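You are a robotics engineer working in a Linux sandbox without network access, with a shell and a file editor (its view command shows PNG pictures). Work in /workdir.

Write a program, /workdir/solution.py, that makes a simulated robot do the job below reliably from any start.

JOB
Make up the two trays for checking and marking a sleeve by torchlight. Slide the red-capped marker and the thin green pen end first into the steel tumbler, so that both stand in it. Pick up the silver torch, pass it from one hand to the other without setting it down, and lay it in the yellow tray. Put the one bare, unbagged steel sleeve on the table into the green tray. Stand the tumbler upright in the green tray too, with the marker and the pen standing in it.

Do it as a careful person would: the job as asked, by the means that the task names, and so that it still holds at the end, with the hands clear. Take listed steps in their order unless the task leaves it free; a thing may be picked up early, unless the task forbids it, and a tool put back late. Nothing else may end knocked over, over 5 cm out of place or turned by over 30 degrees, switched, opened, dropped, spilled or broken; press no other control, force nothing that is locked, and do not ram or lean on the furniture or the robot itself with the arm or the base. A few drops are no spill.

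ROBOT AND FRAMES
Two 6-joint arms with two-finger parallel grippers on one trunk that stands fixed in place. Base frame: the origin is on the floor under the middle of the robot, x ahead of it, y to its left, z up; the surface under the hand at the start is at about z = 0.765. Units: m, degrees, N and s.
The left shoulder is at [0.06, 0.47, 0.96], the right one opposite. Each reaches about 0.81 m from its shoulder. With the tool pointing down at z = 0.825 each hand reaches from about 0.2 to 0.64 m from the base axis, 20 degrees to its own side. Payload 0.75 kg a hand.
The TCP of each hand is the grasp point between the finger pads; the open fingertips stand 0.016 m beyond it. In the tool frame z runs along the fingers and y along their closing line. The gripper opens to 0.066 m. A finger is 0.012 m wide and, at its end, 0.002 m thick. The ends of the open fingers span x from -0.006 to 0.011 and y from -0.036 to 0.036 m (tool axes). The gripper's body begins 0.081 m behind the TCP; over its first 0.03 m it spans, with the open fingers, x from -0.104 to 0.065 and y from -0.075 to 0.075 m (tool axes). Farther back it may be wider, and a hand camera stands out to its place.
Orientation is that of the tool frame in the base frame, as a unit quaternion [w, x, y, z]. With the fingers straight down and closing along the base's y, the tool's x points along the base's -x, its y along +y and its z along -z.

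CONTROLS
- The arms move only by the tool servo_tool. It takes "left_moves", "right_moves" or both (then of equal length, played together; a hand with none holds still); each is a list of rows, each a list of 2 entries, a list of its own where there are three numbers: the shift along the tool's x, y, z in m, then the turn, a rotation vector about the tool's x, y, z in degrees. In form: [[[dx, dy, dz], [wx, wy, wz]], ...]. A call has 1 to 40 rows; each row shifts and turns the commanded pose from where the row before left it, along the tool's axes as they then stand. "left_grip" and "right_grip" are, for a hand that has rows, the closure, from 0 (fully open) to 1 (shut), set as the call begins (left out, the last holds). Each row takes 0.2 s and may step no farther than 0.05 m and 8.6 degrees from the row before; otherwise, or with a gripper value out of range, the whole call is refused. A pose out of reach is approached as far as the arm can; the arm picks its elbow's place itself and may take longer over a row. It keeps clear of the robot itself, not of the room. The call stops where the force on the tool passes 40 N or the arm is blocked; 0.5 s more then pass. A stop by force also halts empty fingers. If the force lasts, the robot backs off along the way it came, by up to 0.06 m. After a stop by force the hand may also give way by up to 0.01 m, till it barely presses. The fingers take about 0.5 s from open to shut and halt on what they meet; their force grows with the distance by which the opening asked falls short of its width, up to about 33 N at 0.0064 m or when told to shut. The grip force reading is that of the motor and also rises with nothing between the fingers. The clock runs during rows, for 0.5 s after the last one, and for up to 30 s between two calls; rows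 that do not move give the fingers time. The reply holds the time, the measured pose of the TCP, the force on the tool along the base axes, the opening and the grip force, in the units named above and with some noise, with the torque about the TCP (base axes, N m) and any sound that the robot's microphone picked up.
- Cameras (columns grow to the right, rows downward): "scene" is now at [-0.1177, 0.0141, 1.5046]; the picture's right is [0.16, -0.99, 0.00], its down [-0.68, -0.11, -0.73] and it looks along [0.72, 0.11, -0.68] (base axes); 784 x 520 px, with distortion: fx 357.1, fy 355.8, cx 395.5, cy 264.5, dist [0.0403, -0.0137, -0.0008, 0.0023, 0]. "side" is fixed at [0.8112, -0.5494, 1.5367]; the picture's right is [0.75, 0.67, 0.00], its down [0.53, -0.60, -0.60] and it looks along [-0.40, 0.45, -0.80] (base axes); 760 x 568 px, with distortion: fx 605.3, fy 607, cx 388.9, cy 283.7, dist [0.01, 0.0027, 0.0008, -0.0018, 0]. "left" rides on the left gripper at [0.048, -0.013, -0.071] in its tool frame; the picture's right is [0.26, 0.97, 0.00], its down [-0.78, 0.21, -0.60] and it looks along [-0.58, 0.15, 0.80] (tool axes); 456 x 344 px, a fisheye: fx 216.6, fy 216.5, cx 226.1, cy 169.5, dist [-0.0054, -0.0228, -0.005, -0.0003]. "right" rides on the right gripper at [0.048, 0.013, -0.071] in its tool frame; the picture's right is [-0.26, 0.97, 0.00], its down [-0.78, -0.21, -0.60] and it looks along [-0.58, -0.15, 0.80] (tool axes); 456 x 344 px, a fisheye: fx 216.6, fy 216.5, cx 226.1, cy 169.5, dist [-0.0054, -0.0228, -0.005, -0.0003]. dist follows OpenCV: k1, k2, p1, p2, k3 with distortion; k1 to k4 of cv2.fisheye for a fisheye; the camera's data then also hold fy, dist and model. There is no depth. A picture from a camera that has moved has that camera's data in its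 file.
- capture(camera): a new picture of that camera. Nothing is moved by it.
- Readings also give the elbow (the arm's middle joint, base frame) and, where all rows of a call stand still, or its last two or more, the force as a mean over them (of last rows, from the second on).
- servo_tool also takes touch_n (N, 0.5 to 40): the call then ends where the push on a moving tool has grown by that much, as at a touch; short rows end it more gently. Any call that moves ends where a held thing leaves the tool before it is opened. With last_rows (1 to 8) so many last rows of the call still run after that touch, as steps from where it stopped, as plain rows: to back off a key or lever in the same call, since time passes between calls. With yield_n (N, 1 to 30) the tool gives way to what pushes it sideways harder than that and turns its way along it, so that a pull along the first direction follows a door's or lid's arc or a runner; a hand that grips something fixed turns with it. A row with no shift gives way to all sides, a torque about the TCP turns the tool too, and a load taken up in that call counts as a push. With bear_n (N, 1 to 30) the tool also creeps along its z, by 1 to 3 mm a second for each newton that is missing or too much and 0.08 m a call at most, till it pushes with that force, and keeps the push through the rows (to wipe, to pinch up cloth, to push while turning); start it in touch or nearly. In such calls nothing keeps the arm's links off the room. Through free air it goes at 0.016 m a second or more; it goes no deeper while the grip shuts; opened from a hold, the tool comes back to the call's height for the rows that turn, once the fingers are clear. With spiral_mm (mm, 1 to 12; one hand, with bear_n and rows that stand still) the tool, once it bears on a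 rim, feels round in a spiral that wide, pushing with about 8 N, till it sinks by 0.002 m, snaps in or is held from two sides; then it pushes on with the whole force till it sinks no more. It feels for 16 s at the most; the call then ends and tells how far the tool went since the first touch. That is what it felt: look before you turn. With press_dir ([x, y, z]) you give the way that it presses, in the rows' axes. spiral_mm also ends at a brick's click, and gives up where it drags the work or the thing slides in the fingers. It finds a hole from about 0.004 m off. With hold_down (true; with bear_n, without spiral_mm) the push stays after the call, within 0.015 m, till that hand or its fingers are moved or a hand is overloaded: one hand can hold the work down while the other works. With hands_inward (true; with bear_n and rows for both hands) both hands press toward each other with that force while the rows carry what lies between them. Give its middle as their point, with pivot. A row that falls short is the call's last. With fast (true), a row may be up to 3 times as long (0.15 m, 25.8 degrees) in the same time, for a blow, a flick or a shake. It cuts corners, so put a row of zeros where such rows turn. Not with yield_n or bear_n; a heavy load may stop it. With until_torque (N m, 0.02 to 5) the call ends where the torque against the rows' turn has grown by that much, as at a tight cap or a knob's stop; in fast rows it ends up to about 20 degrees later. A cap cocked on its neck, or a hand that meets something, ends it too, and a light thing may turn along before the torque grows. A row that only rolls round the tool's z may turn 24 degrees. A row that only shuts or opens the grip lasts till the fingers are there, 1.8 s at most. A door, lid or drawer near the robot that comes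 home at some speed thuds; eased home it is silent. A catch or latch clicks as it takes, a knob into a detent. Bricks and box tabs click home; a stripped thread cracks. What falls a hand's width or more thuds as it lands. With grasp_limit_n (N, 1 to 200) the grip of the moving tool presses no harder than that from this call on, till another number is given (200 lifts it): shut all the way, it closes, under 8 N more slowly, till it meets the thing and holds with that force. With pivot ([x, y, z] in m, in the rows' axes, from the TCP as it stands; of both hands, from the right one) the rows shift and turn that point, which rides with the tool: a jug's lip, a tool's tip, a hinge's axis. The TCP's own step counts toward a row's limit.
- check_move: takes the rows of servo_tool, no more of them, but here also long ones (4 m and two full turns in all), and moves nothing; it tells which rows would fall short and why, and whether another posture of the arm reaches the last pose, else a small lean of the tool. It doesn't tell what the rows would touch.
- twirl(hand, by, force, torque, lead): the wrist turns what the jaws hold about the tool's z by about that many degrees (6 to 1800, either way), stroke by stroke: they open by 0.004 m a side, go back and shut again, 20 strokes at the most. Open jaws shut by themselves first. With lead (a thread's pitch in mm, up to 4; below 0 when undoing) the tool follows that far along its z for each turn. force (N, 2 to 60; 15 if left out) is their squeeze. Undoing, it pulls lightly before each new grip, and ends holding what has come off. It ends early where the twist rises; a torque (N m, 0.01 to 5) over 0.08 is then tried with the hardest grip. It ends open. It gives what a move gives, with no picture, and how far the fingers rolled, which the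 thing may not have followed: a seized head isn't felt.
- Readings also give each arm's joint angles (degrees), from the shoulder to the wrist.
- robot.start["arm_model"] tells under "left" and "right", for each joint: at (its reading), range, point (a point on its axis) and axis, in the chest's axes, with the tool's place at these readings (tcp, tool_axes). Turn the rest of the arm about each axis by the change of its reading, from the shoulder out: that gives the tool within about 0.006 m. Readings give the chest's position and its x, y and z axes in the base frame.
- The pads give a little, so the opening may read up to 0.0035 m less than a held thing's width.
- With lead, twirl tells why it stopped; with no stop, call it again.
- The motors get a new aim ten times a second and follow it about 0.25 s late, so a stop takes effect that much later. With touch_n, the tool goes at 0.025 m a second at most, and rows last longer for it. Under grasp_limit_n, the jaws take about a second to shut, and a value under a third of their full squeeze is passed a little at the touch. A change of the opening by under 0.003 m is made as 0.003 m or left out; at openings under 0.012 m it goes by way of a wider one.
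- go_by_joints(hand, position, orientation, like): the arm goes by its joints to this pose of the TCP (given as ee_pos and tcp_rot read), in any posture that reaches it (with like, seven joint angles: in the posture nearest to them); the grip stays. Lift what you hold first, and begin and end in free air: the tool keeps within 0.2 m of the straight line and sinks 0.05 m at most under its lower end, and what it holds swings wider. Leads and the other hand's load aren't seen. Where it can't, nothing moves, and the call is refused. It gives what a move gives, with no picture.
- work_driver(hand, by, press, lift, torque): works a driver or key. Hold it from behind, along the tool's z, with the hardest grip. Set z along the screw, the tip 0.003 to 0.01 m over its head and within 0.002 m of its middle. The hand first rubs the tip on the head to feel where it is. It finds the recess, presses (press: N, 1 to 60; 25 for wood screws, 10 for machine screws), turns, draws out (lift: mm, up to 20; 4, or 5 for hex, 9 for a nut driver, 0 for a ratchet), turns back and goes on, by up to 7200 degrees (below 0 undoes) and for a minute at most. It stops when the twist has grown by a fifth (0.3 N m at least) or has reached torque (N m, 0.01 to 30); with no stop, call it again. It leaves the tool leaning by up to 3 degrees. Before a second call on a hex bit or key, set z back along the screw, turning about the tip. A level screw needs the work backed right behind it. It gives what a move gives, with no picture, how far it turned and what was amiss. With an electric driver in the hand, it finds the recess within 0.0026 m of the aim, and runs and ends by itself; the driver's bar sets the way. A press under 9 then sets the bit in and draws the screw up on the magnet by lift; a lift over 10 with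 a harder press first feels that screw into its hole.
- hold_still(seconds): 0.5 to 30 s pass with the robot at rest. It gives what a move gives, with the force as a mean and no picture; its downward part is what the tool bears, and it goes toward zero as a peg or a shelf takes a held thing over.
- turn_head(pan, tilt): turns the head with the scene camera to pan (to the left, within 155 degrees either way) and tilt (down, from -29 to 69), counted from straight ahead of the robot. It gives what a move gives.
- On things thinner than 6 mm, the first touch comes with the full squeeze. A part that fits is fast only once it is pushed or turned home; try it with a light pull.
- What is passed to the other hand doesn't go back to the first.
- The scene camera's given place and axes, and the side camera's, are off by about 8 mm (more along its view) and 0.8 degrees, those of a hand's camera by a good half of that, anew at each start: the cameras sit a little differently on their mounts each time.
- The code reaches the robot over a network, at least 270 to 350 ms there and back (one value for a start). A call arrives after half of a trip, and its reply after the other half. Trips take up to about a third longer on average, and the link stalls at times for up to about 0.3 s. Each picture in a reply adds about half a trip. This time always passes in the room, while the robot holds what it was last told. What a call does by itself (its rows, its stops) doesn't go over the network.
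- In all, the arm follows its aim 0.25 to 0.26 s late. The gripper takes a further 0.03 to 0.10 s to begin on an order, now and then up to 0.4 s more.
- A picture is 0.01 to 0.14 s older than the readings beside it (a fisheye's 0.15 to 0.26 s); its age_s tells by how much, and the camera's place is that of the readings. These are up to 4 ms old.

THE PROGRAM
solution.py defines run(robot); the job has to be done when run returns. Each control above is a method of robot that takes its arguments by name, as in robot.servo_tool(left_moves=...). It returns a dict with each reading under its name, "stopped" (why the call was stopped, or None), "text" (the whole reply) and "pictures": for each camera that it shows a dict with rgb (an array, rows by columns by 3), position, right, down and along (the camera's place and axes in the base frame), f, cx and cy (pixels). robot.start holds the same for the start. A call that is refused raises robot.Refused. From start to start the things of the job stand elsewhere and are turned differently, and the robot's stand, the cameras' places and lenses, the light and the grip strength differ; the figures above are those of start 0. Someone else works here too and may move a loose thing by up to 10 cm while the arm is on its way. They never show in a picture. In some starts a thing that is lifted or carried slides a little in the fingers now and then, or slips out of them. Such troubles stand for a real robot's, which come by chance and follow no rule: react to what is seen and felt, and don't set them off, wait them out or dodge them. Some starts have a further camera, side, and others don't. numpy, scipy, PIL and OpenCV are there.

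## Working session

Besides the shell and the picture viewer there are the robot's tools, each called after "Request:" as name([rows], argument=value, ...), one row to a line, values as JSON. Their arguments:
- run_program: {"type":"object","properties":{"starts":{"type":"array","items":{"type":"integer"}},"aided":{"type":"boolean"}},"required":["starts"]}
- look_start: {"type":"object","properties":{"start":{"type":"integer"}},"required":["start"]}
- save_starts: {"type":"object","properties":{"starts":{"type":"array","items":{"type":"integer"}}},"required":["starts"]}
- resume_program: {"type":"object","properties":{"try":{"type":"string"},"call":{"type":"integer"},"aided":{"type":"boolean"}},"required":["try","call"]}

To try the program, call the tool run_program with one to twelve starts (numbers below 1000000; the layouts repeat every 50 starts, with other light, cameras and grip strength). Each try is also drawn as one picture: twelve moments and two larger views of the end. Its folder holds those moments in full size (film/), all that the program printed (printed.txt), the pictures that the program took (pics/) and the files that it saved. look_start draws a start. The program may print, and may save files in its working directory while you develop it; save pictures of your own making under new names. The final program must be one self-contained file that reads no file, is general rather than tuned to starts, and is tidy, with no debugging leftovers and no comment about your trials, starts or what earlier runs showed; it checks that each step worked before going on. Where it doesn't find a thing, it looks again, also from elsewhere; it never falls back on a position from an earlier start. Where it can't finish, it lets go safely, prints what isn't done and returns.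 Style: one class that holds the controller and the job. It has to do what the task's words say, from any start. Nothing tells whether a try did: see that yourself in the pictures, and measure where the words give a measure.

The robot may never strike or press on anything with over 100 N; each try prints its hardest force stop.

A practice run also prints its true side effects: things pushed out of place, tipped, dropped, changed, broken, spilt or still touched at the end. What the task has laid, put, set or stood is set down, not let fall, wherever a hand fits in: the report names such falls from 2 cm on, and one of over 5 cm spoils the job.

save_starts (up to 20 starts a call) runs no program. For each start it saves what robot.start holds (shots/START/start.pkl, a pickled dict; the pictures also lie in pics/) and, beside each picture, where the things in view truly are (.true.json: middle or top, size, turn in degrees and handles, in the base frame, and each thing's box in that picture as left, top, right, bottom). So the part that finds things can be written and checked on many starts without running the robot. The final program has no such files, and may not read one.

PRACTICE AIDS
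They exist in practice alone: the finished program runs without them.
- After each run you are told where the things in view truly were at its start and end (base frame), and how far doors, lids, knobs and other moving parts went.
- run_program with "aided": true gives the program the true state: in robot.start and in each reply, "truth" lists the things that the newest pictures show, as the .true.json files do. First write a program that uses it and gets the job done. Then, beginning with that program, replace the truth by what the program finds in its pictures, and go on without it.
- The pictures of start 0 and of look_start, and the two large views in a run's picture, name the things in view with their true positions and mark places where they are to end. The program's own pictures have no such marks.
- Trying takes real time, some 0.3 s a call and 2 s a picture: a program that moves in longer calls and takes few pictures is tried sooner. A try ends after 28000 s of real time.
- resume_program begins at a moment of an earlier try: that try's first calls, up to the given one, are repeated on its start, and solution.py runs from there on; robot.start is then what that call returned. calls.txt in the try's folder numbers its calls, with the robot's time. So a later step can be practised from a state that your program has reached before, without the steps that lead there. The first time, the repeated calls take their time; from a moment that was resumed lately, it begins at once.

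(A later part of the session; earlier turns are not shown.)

Request:
run_program(starts=[226,227,228,229,230,231,232,233,234,235,236,237], aided=true)

```text
start 226: the program ran to its end; ended at 424 s after 171 calls; force stops 0; side effects: none; picture: runs/040_start226/film.png
truly, at the start (base frame, m): marker pen middle [0.453, -0.207, 0.774], turned 68.0 degrees; tumbler top [0.58, 0.024, 0.769], turned -131.0 degrees; pen middle [0.33, -0.267, 0.77], turned -89.0 degrees; torch middle [0.323, 0.135, 0.787], turned 94.0 degrees; yellow sample tray top [0.57, -0.2, 0.767], turned 90.0 degrees; bare steel sleeve middle [0.381, -0.027, 0.782], turned 7.0 degrees; green bore-ok tray top [0.506, 0.204, 0.767], turned 174.0 degrees; steel tumbler middle [0.58, 0.024, 0.814], turned -131.0 degrees; green bore-ok tray middle [0.506, 0.204, 0.782], turned 174.0 degrees; yellow sample tray middle [0.57, -0.2, 0.782], turned 90.0 degrees
truly, at the end (base frame, m): marker pen middle [0.451, 0.196, 0.84], turned 16.0 degrees; tumbler top [0.466, 0.205, 0.773], turned 161.0 degrees; pen middle [0.468, 0.192, 0.837], turned -122.0 degrees; torch middle [0.584, -0.197, 0.785], turned 91.0 degrees; yellow sample tray top [0.57, -0.2, 0.767], turned 90.0 degrees; bare steel sleeve middle [0.554, 0.199, 0.786], turned 7.0 degrees; green bore-ok tray top [0.506, 0.204, 0.767], turned 174.0 degrees; steel tumbler middle [0.466, 0.205, 0.818], turned 161.0 degrees; lid middle [0.5, -0.72, 1.013], turned 90.0 degrees; green water bottle middle [0.5, -0.72, 0.891], turned 90.0 degrees
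Done: both trays are made up.

start 227: the program ran to its end; ended at 410 s after 162 calls; force stops 0; side effects: none; picture: runs/040_start227/film.png
truly, at the start (base frame, m): marker pen middle [0.467, -0.146, 0.774], turned -75.0 degrees; tumbler top [0.58, 0.051, 0.769], turned -86.0 degrees; pen middle [0.357, -0.14, 0.77], turned -83.0 degrees; torch middle [0.335, 0.19, 0.787], turned 107.0 degrees; yellow sample tray top [0.57, -0.2, 0.767], turned 90.0 degrees; bare steel sleeve middle [0.379, 0.017, 0.782], turned 58.0 degrees; green bore-ok tray top [0.545, 0.224, 0.767], turned -91.0 degrees; steel tumbler middle [0.58, 0.051, 0.814], turned -86.0 degrees; yellow sample tray middle [0.57, -0.2, 0.782], turned 90.0 degrees; green bore-ok tray middle [0.545, 0.224, 0.782], turned -91.0 degrees; bagged steel sleeve middle [0.713, -0.189, 0.783], turned -172.0 degrees
truly, at the end (base frame, m): marker pen middle [0.559, 0.247, 0.841], turned 170.0 degrees; tumbler top [0.547, 0.262, 0.773], turned -94.0 degrees; pen middle [0.532, 0.276, 0.842], turned -41.0 degrees; torch middle [0.58, -0.209, 0.787], turned 93.0 degrees; yellow sample tray top [0.571, -0.208, 0.767], turned 90.0 degrees; bare steel sleeve middle [0.547, 0.181, 0.786], turned 87.0 degrees; green bore-ok tray top [0.545, 0.224, 0.767], turned -91.0 degrees; steel tumbler middle [0.547, 0.262, 0.818], turned -94.0 degrees; green water bottle middle [0.5, -0.72, 0.891], turned 90.0 degrees
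Done: both trays are made up.

start 228: the program ran to its end; ended at 436 s after 175 calls; force stops 0; side effects: none; picture: runs/040_start228/film.png
truly, at the start (base frame, m): marker pen middle [0.441, -0.21, 0.774], turned -90.0 degrees; tumbler top [0.625, -0.083, 0.769], turned 1.0 degrees; pen middle [0.374, -0.253, 0.77], turned -88.0 degrees; torch middle [0.409, 0.115, 0.787], turned 51.0 degrees; yellow sample tray top [0.609, -0.257, 0.767], turned 88.0 degrees; bare steel sleeve middle [0.412, -0.085, 0.782], turned -83.0 degrees; green bore-ok tray top [0.61, 0.17, 0.767], turned 90.0 degrees; steel tumbler middle [0.625, -0.083, 0.814], turned 1.0 degrees; green bore-ok tray middle [0.61, 0.17, 0.782], turned 90.0 degrees; yellow sample tray middle [0.609, -0.257, 0.782], turned 88.0 degrees
truly, at the end (base frame, m): marker pen middle [0.624, 0.212, 0.837], turned 49.0 degrees; tumbler top [0.611, 0.209, 0.773], turned -6.0 degrees; pen middle [0.599, 0.211, 0.836], turned 30.0 degrees; torch middle [0.628, -0.265, 0.787], turned 91.0 degrees; yellow sample tray top [0.606, -0.259, 0.767], turned 87.0 degrees; bare steel sleeve middle [0.615, 0.127, 0.786], turned -48.0 degrees; green bore-ok tray top [0.61, 0.17, 0.767], turned 90.0 degrees; steel tumbler middle [0.611, 0.209, 0.818], turned -6.0 degrees
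Done: both trays are made up.

start 229: the program ran to its end; ended at 375 s after 152 calls; force stops 0; side effects: none; picture: runs/040_start229/film.png
truly, at the start (base frame, m): marker pen middle [0.342, -0.144, 0.774], turned -102.0 degrees; tumbler top [0.543, -0.051, 0.769], turned -126.0 degrees; pen middle [0.398, -0.321, 0.77], turned 11.0 degrees; torch middle [0.363, 0.155, 0.787], turned 54.0 degrees; yellow sample tray top [0.562, -0.259, 0.767], turned 99.0 degrees; bare steel sleeve middle [0.421, -0.047, 0.782], turned 163.0 degrees; green bore-ok tray top [0.541, 0.137, 0.767], turned -84.0 degrees; steel tumbler middle [0.543, -0.051, 0.814], turned -126.0 degrees; green bore-ok tray middle [0.541, 0.137, 0.782], turned -84.0 degrees; yellow sample tray middle [0.562, -0.259, 0.782], turned 99.0 degrees; bagged steel sleeve middle [0.715, 0.21, 0.785], turned 130.0 degrees; milky bag middle [0.716, 0.228, 0.767]; milky bag middle [0.719, 0.218, 0.766]; bagged steel sleeve middle [0.713, -0.239, 0.783], turned -172.0 degrees; bagged steel sleeve middle [0.713, -0.315, 0.783], turned 112.0 degrees
truly, at the end (base frame, m): marker pen middle [0.537, 0.166, 0.841], turned -120.0 degrees; tumbler top [0.543, 0.18, 0.773], turned -75.0 degrees; pen middle [0.529, 0.176, 0.836], turned -129.0 degrees; torch middle [0.567, -0.267, 0.787], turned 103.0 degrees; yellow sample tray top [0.565, -0.262, 0.767], turned 100.0 degrees; bare steel sleeve middle [0.554, 0.092, 0.786], turned -168.0 degrees; green bore-ok tray top [0.541, 0.137, 0.767], turned -84.0 degrees; steel tumbler middle [0.543, 0.18, 0.818], turned -75.0 degrees; lid middle [0.5, -0.77, 1.013], turned 90.0 degrees; green water bottle middle [0.5, -0.77, 0.891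], turned 90.0 degrees
Done: both trays are made up.

start 230: the program ran to its end; ended at 412 s after 168 calls; force stops 1, the hardest at 40 N; side effects: none; picture: runs/040_start230/film.png
truly, at the start (base frame, m): marker pen middle [0.431, -0.276, 0.774], turned -95.0 degrees; tumbler top [0.537, 0.034, 0.769], turned -40.0 degrees; pen middle [0.332, -0.159, 0.77], turned 74.0 degrees; torch middle [0.364, 0.197, 0.787], turned -177.0 degrees; yellow sample tray top [0.553, -0.216, 0.767], turned -108.0 degrees; bare steel sleeve middle [0.371, 0.031, 0.782], turned 60.0 degrees; green bore-ok tray top [0.56, 0.22, 0.767], turned 90.0 degrees; steel tumbler middle [0.537, 0.034, 0.814], turned -40.0 degrees; green bore-ok tray middle [0.56, 0.22, 0.782], turned 90.0 degrees; yellow sample tray middle [0.553, -0.216, 0.782], turned -108.0 degrees
truly, at the end (base frame, m): marker pen middle [0.568, 0.237, 0.84], turned -101.0 degrees; tumbler top [0.567, 0.256, 0.773], turned -34.0 degrees; pen middle [0.579, 0.259, 0.835], turned 6.0 degrees; torch middle [0.554, -0.224, 0.787], turned 77.0 degrees; yellow sample tray top [0.55, -0.225, 0.767], turned -107.0 degrees; bare steel sleeve middle [0.561, 0.176, 0.786], turned 51.0 degrees; green bore-ok tray top [0.56, 0.22, 0.767], turned 90.0 degrees; steel tumbler middle [0.567, 0.256, 0.818], turned -34.0 degrees; green water bottle middle [0.5, -0.72, 0.891], turned 90.0 degrees
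Setback: the right hand was stopped in row 1 (right hand): the force on the tool passed its limit at 40 N (the readings are from after the stop); the commanded pose is now the measured one.
Done: both trays are made up.

start 231: the program ran to its end; ended at 509 s after 193 calls; force stops 0; side effects: none; picture: runs/040_start231/film.png
truly, at the start (base frame, m): marker pen middle [0.473, -0.487, 0.774], turned -92.0 degrees; tumbler top [0.632, -0.31, 0.769], turned -18.0 degrees; pen middle [0.362, -0.526, 0.77], turned 108.0 degrees; torch middle [0.348, -0.084, 0.787], turned 107.0 degrees; yellow sample tray top [0.57, -0.5, 0.767], turned 90.0 degrees; bare steel sleeve middle [0.346, -0.304, 0.782], turned 69.0 degrees; green bore-ok tray top [0.526, -0.058, 0.767], turned 88.0 degrees; steel tumbler middle [0.632, -0.31, 0.814], turned -18.0 degrees; green bore-ok tray middle [0.526, -0.058, 0.782], turned 88.0 degrees; yellow sample tray middle [0.57, -0.5, 0.782], turned 90.0 degrees; bagged steel sleeve middle [0.715, -0.04, 0.785], turned 130.0 degrees; milky bag middle [0.716, -0.022, 0.767]; milky bag middle [0.719, -0.032, 0.766]; light blue rag middle [0.674, 0.212, 0.774], its own corners [[0.725, 0.189, 0.768], [0.745, 0.303, 0.768], [0.592, 0.292, 0.768], [0.582, 0.133, 0.769]], 79% lying open
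truly, at the end (base frame, m): marker pen middle [0.534, -0.034, 0.84], turned -114.0 degrees; tumbler top [0.531, -0.016, 0.773], turned 37.0 degrees; pen middle [0.543, -0.01, 0.835], turned 172.0 degrees; torch middle [0.574, -0.511, 0.787], turned -86.0 degrees; yellow sample tray top [0.57, -0.507, 0.767], turned 91.0 degrees; bare steel sleeve middle [0.525, -0.096, 0.786], turned -26.0 degrees; green bore-ok tray top [0.527, -0.058, 0.767], turned 88.0 degrees; steel tumbler middle [0.531, -0.016, 0.818], turned 37.0 degrees; yellow sample tray middle [0.57, -0.507, 0.782], turned 91.0 degrees
Setback: the tumbler is not seen in the fingers.
Setback: the tumbler met something on its way down.
Done: both trays are made up.

start 232: the program ran to its end; ended at 497 s after 204 calls; force stops 0; side effects: none; picture: runs/040_start232/film.png
truly, at the start (base frame, m): marker pen middle [0.425, -0.257, 0.774], turned -92.0 degrees; tumbler top [0.653, -0.102, 0.769], turned -4.0 degrees; pen middle [0.324, -0.289, 0.77], turned 76.0 degrees; torch middle [0.376, 0.041, 0.787], turned -171.0 degrees; yellow sample tray top [0.54, -0.283, 0.767], turned 107.0 degrees; bare steel sleeve middle [0.353, -0.112, 0.782], turned -126.0 degrees; green bore-ok tray top [0.56, 0.12, 0.767], turned 90.0 degrees; steel tumbler middle [0.653, -0.102, 0.814], turned -4.0 degrees; green bore-ok tray middle [0.56, 0.12, 0.782], turned 90.0 degrees; yellow sample tray middle [0.54, -0.283, 0.782], turned 107.0 degrees; bagged steel sleeve middle [0.713, -0.289, 0.783], turned -172.0 degrees; bagged steel sleeve middle [0.713, -0.365, 0.783], turned 112.0 degrees; bagged steel sleeve middle [0.715, 0.16, 0.785], turned 130.0 degrees; bagged steel sleeve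 middle [0.74, -0.215, 0.783], turned -70.0 degrees; milky bag middle [0.716, 0.178, 0.767]; bagged steel sleeve middle [0.703, -0.445, 0.783], turned 34.0 degrees
truly, at the end (base frame, m): marker pen middle [0.553, 0.164, 0.837], turned -167.0 degrees; tumbler top [0.565, 0.159, 0.773], turned 98.0 degrees; pen middle [0.575, 0.148, 0.836], turned -16.0 degrees; torch middle [0.536, -0.272, 0.785], turned -72.0 degrees; yellow sample tray top [0.538, -0.276, 0.767], turned 107.0 degrees; bare steel sleeve middle [0.564, 0.077, 0.786], turned -77.0 degrees; green bore-ok tray top [0.56, 0.12, 0.767], turned 90.0 degrees; steel tumbler middle [0.565, 0.159, 0.818], turned 98.0 degrees; lid middle [0.5, -0.82, 1.013], turned 90.0 degrees; yellow sample tray middle [0.538, -0.276, 0.782], turned 107.0 degrees
Setback: the right hand closed to 0.014 m on the tumbler.
Setback: the right hand closed to 0.011 m on the tumbler.
Done: both trays are made up.

start 233: the program ran to its end; ended at 453 s after 188 calls; force stops 0; side effects: none; picture: runs/040_start233/film.png
truly, at the start (base frame, m): marker pen middle [0.435, -0.093, 0.774], turned 47.0 degrees; tumbler top [0.646, 0.248, 0.769], turned 13.0 degrees; pen middle [0.355, 0.047, 0.77], turned 157.0 degrees; torch middle [0.41, 0.344, 0.787], turned 135.0 degrees; yellow sample tray top [0.57, 0.0, 0.767], turned 90.0 degrees; bare steel sleeve middle [0.355, 0.173, 0.782], turned -107.0 degrees; green bore-ok tray top [0.56, 0.42, 0.767], turned 90.0 degrees; steel tumbler middle [0.646, 0.248, 0.814], turned 13.0 degrees; yellow sample tray middle [0.57, 0.0, 0.782], turned 90.0 degrees; green bore-ok tray middle [0.56, 0.42, 0.782], turned 90.0 degrees; bagged steel sleeve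 middle [0.713, -0.065, 0.783], turned 112.0 degrees; bagged steel sleeve middle [0.703, -0.145, 0.783], turned 34.0 degrees; bagged steel sleeve middle [0.713, 0.011, 0.783], turned -172.0 degrees; bagged steel sleeve middle [0.69, -0.225, 0.783], turned 53.0 degrees
truly, at the end (base frame, m): marker pen middle [0.58, 0.459, 0.84], turned -67.0 degrees; tumbler top [0.565, 0.463, 0.773], turned -28.0 degrees; pen middle [0.553, 0.467, 0.835], turned 149.0 degrees; torch middle [0.586, -0.005, 0.787], turned 92.0 degrees; yellow sample tray top [0.567, -0.004, 0.767], turned 89.0 degrees; bare steel sleeve middle [0.562, 0.377, 0.786], turned -78.0 degrees; green bore-ok tray top [0.56, 0.42, 0.767], turned 90.0 degrees; steel tumbler middle [0.565, 0.463, 0.818], turned -28.0 degrees; lid middle [0.5, -0.52, 1.013], turned 90.0 degrees; green water bottle middle [0.5, -0.52, 0.891], turned 90.0 degrees; green bore-ok tray middle [0.56, 0.42, 0.782], turned 90.0 degrees
Setback: the tumbler does not sit in the left hand as planned.
Done: both trays are made up.

start 234: the program ran to its end; ended at 468 s after 191 calls; force stops 5, the hardest at 40 N; side effects: none; picture: runs/040_start234/film.png
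truly, at the start (base frame, m): marker pen middle [0.429, -0.266, 0.774], turned 86.0 degrees; tumbler top [0.522, 0.061, 0.769], turned 25.0 degrees; pen middle [0.351, -0.181, 0.77], turned 114.0 degrees; torch middle [0.388, 0.231, 0.787], turned -56.0 degrees; yellow sample tray top [0.57, -0.2, 0.767], turned 90.0 degrees; bare steel sleeve middle [0.518, -0.039, 0.782], turned -93.0 degrees; green bore-ok tray top [0.533, 0.236, 0.767], turned 95.0 degrees; steel tumbler middle [0.522, 0.061, 0.814], turned 25.0 degrees; green bore-ok tray middle [0.533, 0.236, 0.782], turned 95.0 degrees; yellow sample tray middle [0.57, -0.2, 0.782], turned 90.0 degrees; bagged steel sleeve middle [0.715, 0.26, 0.785], turned 130.0 degrees; milky bag middle [0.716, 0.278, 0.767]; milky bag middle [0.719, 0.268, 0.766]
truly, at the end (base frame, m): marker pen middle [0.537, 0.269, 0.84], turned 123.0 degrees; tumbler top [0.531, 0.276, 0.773], turned 44.0 degrees; pen middle [0.519, 0.274, 0.836], turned 41.0 degrees; torch middle [0.575, -0.207, 0.787], turned 94.0 degrees; yellow sample tray top [0.57, -0.205, 0.767], turned 90.0 degrees; bare steel sleeve middle [0.54, 0.194, 0.786], turned -64.0 degrees; green bore-ok tray top [0.533, 0.236, 0.767], turned 95.0 degrees; steel tumbler middle [0.531, 0.276, 0.818], turned 44.0 degrees; lid middle [0.5, -0.72, 1.013], turned 90.0 degrees; green water bottle middle [0.5, -0.72, 0.891], turned 90.0 degrees; green bore-ok tray middle [0.533, 0.236, 0.782], turned 95.0 degrees
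Setback: the left hand was stopped in row 9 (left hand): the force on the tool passed its limit at 40 N (the readings are from after the stop); the commanded pose is now the measured one.
Setback: the left hand was stopped in row 9 (left hand): the force on the tool passed its limit at 40 N (the readings are from after the stop); the commanded pose is now the measured one.
Setback: the left hand was stopped in row 8 (left hand): the force on the tool passed its limit at 40 N (the readings are from after the stop); the commanded pose is now the measured one.
Done: both trays are made up.

start 235: the program ran to its end; ended at 601 s after 241 calls; force stops 0; side effects: none; picture: runs/040_start235/film.png
truly, at the start (base frame, m): marker pen middle [0.414, -0.266, 0.774], turned -82.0 degrees; tumbler top [0.525, -0.068, 0.769], turned 10.0 degrees; pen middle [0.348, -0.236, 0.77], turned 71.0 degrees; torch middle [0.414, 0.119, 0.787], turned 111.0 degrees; yellow sample tray top [0.519, -0.27, 0.767], turned 81.0 degrees; bare steel sleeve middle [0.333, -0.034, 0.782], turned -60.0 degrees; green bore-ok tray top [0.56, 0.17, 0.767], turned 90.0 degrees; steel tumbler middle [0.525, -0.068, 0.814], turned 10.0 degrees; yellow sample tray middle [0.519, -0.27, 0.782], turned 81.0 degrees; green bore-ok tray middle [0.56, 0.17, 0.782], turned 90.0 degrees; bagged steel sleeve middle [0.713, -0.239, 0.783], turned -172.0 degrees; bagged steel sleeve middle [0.713, -0.315, 0.783], turned 112.0 degrees; bagged steel sleeve middle [0.715, 0.21, 0.785], turned 130.0 degrees; bagged steel sleeve middle [0.74, -0.165, 0.783], turned -70.0 degrees; bagged steel sleeve middle [0.703, -0.395, 0.783], turned 34.0 degrees
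truly, at the end (base frame, m): marker pen middle [0.562, 0.119, 0.839], turned -119.0 degrees; tumbler top [0.549, 0.115, 0.773], turned -48.0 degrees; pen middle [0.539, 0.11, 0.835], turned 37.0 degrees; torch middle [0.515, -0.28, 0.785], turned -97.0 degrees; yellow sample tray top [0.513, -0.277, 0.767], turned 82.0 degrees; bare steel sleeve middle [0.561, 0.211, 0.786], turned -35.0 degrees; green bore-ok tray top [0.56, 0.17, 0.767], turned 90.0 degrees; steel tumbler middle [0.549, 0.115, 0.818], turned -48.0 degrees; lid middle [0.5, -0.77, 1.013], turned 90.0 degrees; green water bottle middle [0.5, -0.77, 0.891], turned 90.0 degrees; yellow sample tray middle [0.513, -0.277, 0.782], turned 82.0 degrees
Setback: the right hand was stopped in row 10 (right hand): the held thing left the tool; the commanded pose is now the measured one.
Setback: the left hand was stopped in row 9 (left hand): the held thing left the tool; the commanded pose is now the measured one.
Setback: the torch is no longer in the left hand.
Setback: the left hand closed to 0.011 m on the tumbler.
Setback: the left hand closed to 0.010 m on the tumbler.
Done: both trays are made up.

start 236: the program ran to its end; ended at 387 s after 156 calls; force stops 1, the hardest at 40 N; side effects: none; picture: runs/040_start236/film.png
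truly, at the start (base frame, m): marker pen middle [0.42, -0.16, 0.774], turned 90.0 degrees; tumbler top [0.49, -0.003, 0.769], turned -86.0 degrees; pen middle [0.345, -0.24, 0.77], turned 110.0 degrees; torch middle [0.36, 0.177, 0.787], turned 93.0 degrees; yellow sample tray top [0.512, -0.223, 0.767], turned 86.0 degrees; bare steel sleeve middle [0.391, -0.005, 0.782], turned 152.0 degrees; green bore-ok tray top [0.553, 0.204, 0.767], turned -93.0 degrees; steel tumbler middle [0.49, -0.003, 0.814], turned -86.0 degrees; green bore-ok tray middle [0.553, 0.204, 0.782], turned -93.0 degrees; yellow sample tray middle [0.512, -0.223, 0.782], turned 86.0 degrees
truly, at the end (base frame, m): marker pen middle [0.575, 0.226, 0.841], turned -29.0 degrees; tumbler top [0.561, 0.242, 0.773], turned -69.0 degrees; pen middle [0.571, 0.242, 0.836], turned -160.0 degrees; torch middle [0.517, -0.23, 0.787], turned 90.0 degrees; yellow sample tray top [0.512, -0.228, 0.767], turned 86.0 degrees; bare steel sleeve middle [0.552, 0.16, 0.786], turned 161.0 degrees; green bore-ok tray top [0.553, 0.204, 0.767], turned -93.0 degrees; steel tumbler middle [0.561, 0.242, 0.818], turned -69.0 degrees; green water bottle middle [0.5, -0.72, 0.891], turned 90.0 degrees; yellow sample tray middle [0.512, -0.228, 0.782], turned 86.0 degrees
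Setback: the right hand was stopped in row 1 (right hand): the force on the tool passed its limit at 40 N (the readings are from after the stop); the commanded pose is now the measured one.
Done: both trays are made up.

start 237: the program ran to its end; ended at 411 s after 159 calls; force stops 0; side effects: none; picture: runs/040_start237/film.png
truly, at the start (base frame, m): marker pen middle [0.414, -0.243, 0.774], turned 102.0 degrees; tumbler top [0.57, -0.006, 0.769], turned -48.0 degrees; pen middle [0.337, -0.041, 0.77], turned -94.0 degrees; torch middle [0.371, 0.253, 0.787], turned -90.0 degrees; yellow sample tray top [0.526, -0.185, 0.767], turned 95.0 degrees; bare steel sleeve middle [0.41, 0.02, 0.782], turned -85.0 degrees; green bore-ok tray top [0.554, 0.173, 0.767], turned -96.0 degrees; steel tumbler middle [0.57, -0.006, 0.814], turned -48.0 degrees; green bore-ok tray middle [0.554, 0.173, 0.782], turned -96.0 degrees; yellow sample tray middle [0.526, -0.185, 0.782], turned 95.0 degrees; bagged steel sleeve middle [0.715, 0.26, 0.785], turned 130.0 degrees; milky bag middle [0.716, 0.278, 0.767]; milky bag middle [0.719, 0.268, 0.766]; bagged steel sleeve middle [0.79, 0.066, 0.783], turned 47.0 degrees
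truly, at the end (base frame, m): marker pen middle [0.56, 0.113, 0.84], turned -26.0 degrees; tumbler top [0.55, 0.127, 0.773], turned -66.0 degrees; pen middle [0.543, 0.138, 0.837], turned 157.0 degrees; torch middle [0.53, -0.194, 0.786], turned 92.0 degrees; yellow sample tray top [0.526, -0.193, 0.767], turned 95.0 degrees; bare steel sleeve middle [0.561, 0.213, 0.786], turned -79.0 degrees; green bore-ok tray top [0.554, 0.173, 0.767], turned -96.0 degrees; steel tumbler middle [0.55, 0.127, 0.818], turned -66.0 degrees; lid middle [0.5, -0.72, 1.013], turned 90.0 degrees; green water bottle middle [0.5, -0.72, 0.891], turned 90.0 degrees
Done: both trays are made up.
```

```bash
cd /workdir && ls && wc -l src/*.py && grep -n "RECOVER" runs/040_start234/log.txt runs/040_start230/log.txt runs/040_start236/log.txt | cut -c1-260
```

```text
big.py
build.sh
e1.py
e1.txt
e2.py
e2.txt
ed.py
eh.py
et.py
et2.py
et3.py
et4.py
et5.py
ev0.py
ev1.py
ev2.py
ex.py
exp1.py
exp2.py
exp_tail.py
fit0.py
geo.py
gh.py
hl.py
hm.py
hm2.py
hs2.py
hs4.py
hs_s.pkl
hs_t.pkl
ht.py
ht2.py
ht3.py
ht4.py
ht_a.pkl
ht_b.pkl
lg.sh
m1.txt
m2.txt
mock.py
mont.py
mt.py
mv.py
orc.py
p.py
p1.py
p2.py
p3.py
p4.py
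p5.py
p6.py
p7.py
p8.py
p9.py
pi.py
pics
rp.py
runs
sag.py
sc.py
seat.py
sh.sh
shots
sl.py
sm.py
sol.py
solution.py
sp.py
src
src_old1
src_old2
src_old3
src_old4
src_old5
src_old6
src_old7
src_old8
st.py
st2.py
st3.py
stand.pkl
start0
t.py
t1.py
t2.py
t3.py
tab.py
tab2.py
tc.py
tg.py
tw.py
up.py
v
wf.py
x1.py
x2.py
x3.py
    94 src/a_base.py
   204 src/b_shapes.py
   226 src/c_vision.py
   217 src/d_arms.py
  1064 src/e_job.py
    93 src/z_dev.py
  1898 total
runs/040_start234/log.txt:287:[115] RECOVER the left hand was stopped in row 9 (left hand): the force on the tool passed its limit at 40 N (the readings are from after the stop); the commanded pose is now the measured one
runs/040_start234/log.txt:290:[117] RECOVER the left hand was stopped in row 9 (left hand): the force on the tool passed its limit at 40 N (the readings are from after the stop); the commanded pose is now the measured one
runs/040_start234/log.txt:295:[121] RECOVER the left hand was stopped in row 8 (left hand): the force on the tool passed its limit at 40 N (the readings are from after the stop); the commanded pose is now the measured one
runs/040_start230/log.txt:93:[42] RECOVER the right hand was stopped in row 1 (right hand): the force on the tool passed its limit at 40 N (the readings are from after the stop); the commanded pose is now the measured one
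runs/040_start236/log.txt:97:[39] RECOVER the right hand was stopped in row 1 (right hand): the force on the tool passed its limit at 40 N (the readings are from after the stop); the commanded pose is now the measured one
```

```bash
cd /workdir && cat lg.sh build.sh && ls runs | tail -15 && ls runs/040_start234 && cat runs/040_start234/printed.txt | head -30
```

```text
#!/bin/bash
# lg.sh run from to : compact log
awk -v a=${2:-0} -v b=${3:-9999} '{n=substr($1,2)+0} n>=a && n<=b' runs/$1*/log.txt | sed -e 's/np.float64//g; s/; the commanded pose.*//; s/<run_path>.//; s/, /,/g; s/  */ /g' | cut -c1-${4:-200}
#!/bin/bash
# build.sh [dev]
cd /workdir; cat src/a_base.py src/b_shapes.py src/c_vision.py src/d_arms.py src/e_job.py > sol.py
if [ "$1" = dev ]; then cat sol.py src/z_dev.py > solution.py; elif [ "$1" = final ]; then cp sol.py solution.py; fi
037_start219
038_start219
039_start225
040_start226
040_start227
040_start228
040_start229
040_start230
040_start231
040_start232
040_start233
040_start234
040_start235
040_start236
040_start237
calls.txt
film
film.png
log.txt
o004_scene.jpg
o005_scene.jpg
o007_right.jpg
o009_right.jpg
o016_right.jpg
o018_right.jpg
o020_right.jpg
o022_right.jpg
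o030_scene.jpg
o031_scene.jpg
o033_right.jpg
o035_right.jpg
o042_right.jpg
o044_right.jpg
o046_right.jpg
o048_right.jpg
o056_scene.jpg
o058_left.jpg
o060_scene.jpg
o062_left.jpg
o064_left.jpg
o070_left.jpg
o072_left.jpg
o075_left.jpg
o077_right.jpg
o086_right.jpg
o088_right.jpg
o090_right.jpg
o099_scene.jpg
o100_scene.jpg
o103_left.jpg
o105_left.jpg
o107_left.jpg
o114_left.jpg
o125_scene.jpg
o134_scene.jpg
o136_left.jpg
o138_left.jpg
o145_left.jpg
o148_left.jpg
o150_left.jpg
o152_left.jpg
o160_scene.jpg
o161_scene.jpg
o163_left.jpg
o165_left.jpg
o172_left.jpg
o174_left.jpg
o176_left.jpg
o178_left.jpg
o182_left.jpg
o187_scene.jpg
o188_scene.jpg
o190_left.jpg
pics
printed.txt
rec.pkl
solution.py
Setback: the left hand was stopped in row 9 (left hand): the force on the tool passed its limit at 40 N (the readings are from after the stop); the commanded pose is now the measured one.
Setback: the left hand was stopped in row 9 (left hand): the force on the tool passed its limit at 40 N (the readings are from after the stop); the commanded pose is now the measured one.
Setback: the left hand was stopped in row 8 (left hand): the force on the tool passed its limit at 40 N (the readings are from after the stop); the commanded pose is now the measured one.
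Done: both trays are made up.
```

```bash
cd /workdir && ./lg.sh 040_start234 100 135 260; sed -n 105,130p runs/040_start234/calls.txt | cut -c1-250
```

```text
[100] LOOK scene ('sleeve','green tray') d [-12.9,1.0,-5.7] e [0.1,-1.2,0.1]
[100] green tray ok [(0.89,1.0,0.8)] 
[100] yellow tray ok [(0.79,0.84,0.4)] 
[100] marker ok [] 6.33 est-true [5.6,10.9,-6.1] tilt 100
[100] tumbler ok [(0.61,1.0,0.5)] est-true [-1.6,2.4,-0.5] tilt 0
[100] torch ok [(0.45,1.0,0.1)] est-true [1.4,-0.6,0.7] tilt 108
[100] sleeve ok [(0.58,1.0,0.4)] est-true [1.6,0.6,0.5] tilt 0
[100] pen MISS [] 0.0 est-true [19.6,-5.5,4.2] tilt 109
[100] plan_pick left sleeve green tray (10.46,'gap',0.034,'z',[0.58,-0.33,-0.74],'x',[0.65,-0.36,0.67])
[100] plan_pick right sleeve green tray None
[100] plan_pick left sleeve green tray (10.46,'gap',0.034,'z',[0.58,-0.33,-0.74],'x',[0.65,-0.36,0.67])
[102] travel left [0.404,0.035,0.904] err [2.6,-1.1,-3.9] [-0.2,0.9,0.2] q [-57.0,24.0,97.0,41.0,26.0,114.0] F [-4.9,9.4,4.1] w 0.066 0.0
[103] LOOK left ('sleeve',) d [1.5,-1.3,-0.5] e [5.0,-3.3,-4.8]
[103] yellow tray ok [(0.52,0.67,1.6)] est-true [7.7,1.1,0.5] tilt 0
[103] marker ok [] 5.16 est-true [-0.6,7.3,-6.0] tilt 100
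[103] tumbler ok [(0.68,0.84,2.9)] est-true [-2.1,2.1,-0.5] tilt 0
[103] torch ok [(0.44,0.97,4.3)] est-true [-1.3,-0.7,0.7] tilt 108
[103] sleeve ok [(0.59,1.0,1.0)] est-true [-1.0,0.4,0.5] tilt 0
[103] pen MISS [] 1.13 est-true [19.2,-6.0,4.2] tilt 109
[103] plan_pick left sleeve green tray (8.6,'gap',0.034,'z',[0.58,-0.33,-0.74],'x',[0.65,-0.36,0.67])
[104] travel left [0.411,0.007,0.88] err [-0.4,2.2,-1.5] [0.1,0.4,0.2] q [-59.0,30.0,92.0,43.0,27.0,110.0] F [-7.1,14.0,2.8] w 0.066 0.0
[105] LOOK left ('sleeve',) d [1.6,-0.9,-0.5] e [4.8,-3.3,-4.9]
[105] yellow tray ok [(0.54,0.58,2.1)] est-true [9.0,0.8,0.5] tilt 0
[105] marker ok [] 3.54 est-true [-0.6,7.2,-6.0] tilt 100
[105] tumbler ok [(0.76,0.68,1.3)] est-true [-2.1,1.9,-0.5] tilt 0
[105] torch ok [(0.48,0.85,3.4)] est-true [-2.7,-0.5,0.7] tilt 108
[105] sleeve ok [(0.58,1.0,0.6)] est-true [-2.1,1.5,0.5] tilt 0
[105] pen ok [] 2.0 est-true [-8.6,-5.9,3.0] tilt 109
[105] plan_pick left sleeve green tray (17.29,'gap',0.034,'z',[0.69,-0.39,-0.61],'x',[-0.53,0.3,-0.79])
[106] travel left [0.46,-0.077,0.877] err [-1.2,0.0,-1.5] [0.0,-0.1,0.1] q [-61.0,47.0,66.0,54.0,30.0,-77.0] F [-8.6,19.2,4.1] w 0.066 0.0
[107] LOOK left ('sleeve',) d [2.2,-1.9,0.7] e [5.0,-4.3,-3.4]
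[107] yellow tray ok [(0.51,0.7,2.1)] est-true [8.3,0.3,0.5] tilt 0
[107] marker ok [] 4.06 est-true [-6.5,4.3,-4.2] tilt 100
[107] tumbler ok [(0.4,0.5,1.1)] est-true [-2.0,2.1,-0.5] tilt 0
[107] torch ok [(0.56,1.0,2.4)] est-true [-2.8,0.1,0.7] tilt 108
[107] sleeve ok [(0.71,1.0,1.0)] est-true [-0.5,2.9,0.5] tilt 0
[107] pen MISS [] 0.0 est-true [-8.5,-5.8,3.0] tilt 109
[107] plan_pick left sleeve green tray (15.95,'gap',0.034,'z',[0.69,-0.39,-0.61],'x',[-0.53,0.3,-0.79])
[108] grip left 0.034 -> 0.034 0.1 F [-9.8,17.9,4.0]
[109] travel left [0.458,-0.034,0.84] err [0.8,-0.7,0.5] [-0.3,-0.2,-0.3] q [-58.0,44.0,81.0,72.0,22.0,-97.0] F [-10.5,12.9,6.0] w 0.034 0.1
[110] slide left [0.482,-0.047,0.819] err [-0.8,-0.2,0.0] [-0.2,0.2,-0.0] q [-57.0,50.0,73.0,66.0,22.0,-90.0] F [-8.7,15.9,6.2] w 0.034 0.1
[111] slide left [0.506,-0.061,0.798] err [0.1,1.0,-0.3] [0.3,0.1,0.3] q [-55.0,58.0,62.0,59.0,23.0,-82.0] F [-10.9,18.9,7.2] w 0.034 0.1
[112] pressed left [0.506,-0.061,0.798] err [1.1,1.4,-0.2] [0.2,-0.0,0.3] q [-55.0,58.0,62.0,59.0,23.0,-82.0] F [-1.6,2.1,3.8] w 0.034 0.0
[113] grip left 0 -> 0.0135 31.7 F [-4.4,7.4,5.3]
[114] LOOK left () d [2.5,-1.5,0.0] e [5.0,-4.0,-3.6]
[114] yellow tray ok [(0.58,0.38,1.2)] est-true [8.2,0.1,0.5] tilt 0
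[114] marker MISS [] est-true [-6.4,4.2,-4.2] tilt 100
[114] sleeve ok [(0.6,0.54,0.6),(0.62,0.59,2.1),(0.58,0.49,5.0),(0.23,0.69,2.7)] est-true [-0.7,5.0,-0.5] tilt 0 held [27.9,26.4,17.4] axis [-0.802,0.017,-0.597]
[114] pen MISS [] est-true [-8.5,-5.9,3.0] tilt 109
[115] slide left [0.508,-0.059,0.848] err [-3.5,6.1,-43.4] [2.4,1.9,0.5] q [-55.0,56.0,62.0,51.0,26.0,-73.0] F [-2.2,2.1,1.8] w 0.0109 31.8
[115] RECOVER the left hand was stopped in row 9 (left hand): the force on the tool passed its limit at 40 N (the readings are from after the stop)
[116] slide left [0.504,-0.053,0.849] err [-4.9,6.1,-48.1] [2.6,2.0,0.2] q [-55.0,56.0,62.0,45.0,28.0,-67.0] F [-1.2,-0.3,0.7] w 0.0109 31.9
[117] travel left [0.422,0.295,0.856] err [71.0,-333.0,-54.2] [4.7,9.5,-47.6] q [-56.0,54.0,64.0,43.0,31.0,-63.0] F [0.2,-1.3,0.7] w 0.0106 31.7
[117] RECOVER the left hand was stopped in row 9 (left hand): the force on the tool passed its limit at 40 N (the readings are from after the stop)
[118] slide left [0.493,-0.038,0.85] err [-2.6,3.9,-23.3] [1.6,1.1,0.1] q [-56.0,51.0,63.0,38.0,34.0,-57.0] F [2.3,-1.2,-14.4] w 0.0036 32.0
[119] slide left [0.493,-0.038,0.85] err [-2.5,2.4,-19.8] [1.2,1.1,0.0] q [-56.0,51.0,63.0,37.0,34.0,-57.0] F [14.8,-24.3,-20.9] w 0.0036 32.5
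[120] slide left [0.493,-0.038,0.85] err [-2.7,2.2,-19.9] [1.1,1.4,0.3] q [-56.0,51.0,63.0,37.0,35.0,-57.0] F [0.9,-0.6,-0.1] w 0.0036 31.9
[121] travel left [0.28,0.47,1.06] err [201.3,-496.0,-239.5] [-3.1,-39.9,-30.2] q [-56.0,50.0,65.0,35.0,36.0,-54.0] F [-3.8,3.6,1.2] w 0.0036 32.3
[121] RECOVER the left hand was stopped in row 8 (left hand): the force on the tool passed its limit at 40 N (the readings are from after the stop)
[122] slide left [0.481,-0.026,0.851] err [-1.8,2.9,-19.2] [0.8,1.0,0.4] q [-56.0,49.0,64.0,33.0,39.0,-52.0] F [2.3,-3.8,-14.5] w 0.0036 32.4
[123] slide left [0.481,-0.026,0.851] err [1.1,-0.9,1.1] [-0.0,-0.1,0.1] q [-56.0,48.0,63.0,32.0,40.0,-51.0] F [11.3,-17.2,-11.4] w 0.0036 32.1
[124] travel left [0.28,0.47,1.06] err [-1.0,3.6,5.6] [-1.3,-2.4,-0.5] q [3.0,-29.0,117.0,-4.0,89.0,-2.0] F [12.8,-1.2,1.9] w 0.0036 31.9
[125] LOOK scene () d [-13.3,1.2,-6.6] e [0.2,-1.3,0.0]
[125] green tray ok [(0.89,1.0,0.8)] 
[125] yellow tray ok [(0.79,0.81,1.5)] 
[125] marker ok [] 8.83 est-true [1.2,8.2,-4.9] tilt 100
[125] tumbler ok [(0.62,1.0,1.9)] est-true [-3.0,-2.7,-0.5] tilt 0
[125] torch ok [(0.45,1.0,1.7)] est-true [-2.3,-0.3,0.7] tilt 108
[125] pen MISS [] 0.79 est-true [-8.4,-15.5,3.0] tilt 112
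[126] travel left [0.383,-0.027,0.852] err [-3.0,2.5,-9.7] [-0.2,1.8,0.6] q [-71.0,47.0,72.0,58.0,58.0,-109.0] F [-7.0,19.5,2.2] w 0.0036 31.8
[127] slide left [0.383,-0.027,0.84] err [-0.2,-0.4,0.1] [-0.2,0.6,0.1] q [-71.0,48.0,72.0,59.0,58.0,-109.0] F [-6.4,20.8,2.5] w 0.0036 32.1
[128] slide left [0.383,-0.027,0.794] err [3.5,-3.6,13.4] [0.1,-1.6,-0.7] q [-71.0,53.0,71.0,64.0,57.0,-114.0] F [-6.0,18.9,11.3] w 0.004 31.9
[129] pressed left [0.383,-0.027,0.797] err [4.8,-4.8,12.1] [0.1,-2.2,-1.1] q [-71.0,53.0,71.0,65.0,57.0,-114.0] F [-4.3,13.7,3.0] w 0.004 31.9
[130] grip left 0.034 -> 0.0337 0.1 F [-3.4,10.4,3.1]
[131] slide left [0.33,-0.032,0.849] err [-0.3,1.1,-2.0] [0.5,-0.2,-0.3] q [-78.0,46.0,77.0,62.0,62.0,-115.0] F [6.3,-19.7,-8.8] w 0.0337 0.0
[132] travel left [0.28,0.47,1.06] err [-2.2,-0.5,8.6] [-0.2,-1.2,-0.1] q [1.0,-28.0,116.0,-3.0,90.0,-4.0] F [12.2,-1.6,4.9] w 0.0337 0.1
[133] grip left 0.066 -> 0.0657 0.0 F [12.0,-0.3,4.9]
[134] LOOK scene ('sleeve','green tray') d [-14.1,0.6,-7.4] e [0.2,-1.3,0.0]
[134] green tray ok [(0.89,1.0,0.8)] 
[134] yellow tray ok [(0.79,0.8,1.4)] 
[134] marker ok [] 8.81 est-true [0.9,8.5,-4.9] tilt 100
[134] tumbler ok [(0.62,1.0,1.7)] est-true [-3.3,-2.4,-0.5] tilt 0
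[134] torch ok [(0.44,1.0,1.5)] est-true [-2.2,-0.5,0.7] tilt 108
[134] sleeve ok [(0.54,1.0,0.7)] est-true [-1.7,-1.0,0.5] tilt 0
[134] pen MISS [] 0.96 est-true [-10.1,-3.3,2.7] tilt 112
[134] plan_pick left sleeve green tray (1.75,'gap',0.034,'z',[0.16,-0.09,-0.98],'x',[-0.84,0.51,-0.18])
[134] plan_pick right sleeve green tray None
[134] plan_pick left sleeve green tray (1.75,'gap',0.034,'z',[0.16,-0.09,-0.98],'x',[-0.84,0.51,-0.18])
[135] travel left [0.383,0.032,0.94] err [0.4,1.8,-6.0] [0.2,0.9,0.1] q [-54.0,33.0,66.0,1.0,71.0,-29.0] F [-12.3,17.0,-2.3] w 0.0657 0.0
105 272.8 s capture
106 282.5 s servo_tool
107 282.8 s capture
108 285.0 s servo_tool
109 287.0 s servo_tool
110 288.6 s servo_tool
111 290.8 s servo_tool
112 292.2 s servo_tool
113 293.4 s servo_tool
114 293.7 s capture
115 298.3 s servo_tool
116 300.6 s servo_tool
117 303.2 s servo_tool
118 305.6 s servo_tool
119 307.2 s servo_tool
120 308.5 s servo_tool
121 310.7 s servo_tool
122 312.7 s servo_tool
123 314.4 s servo_tool
124 323.2 s servo_tool
125 323.5 s capture
126 332.6 s servo_tool
127 333.8 s servo_tool
128 336.3 s servo_tool
129 337.8 s servo_tool
130 339.0 s servo_tool
```

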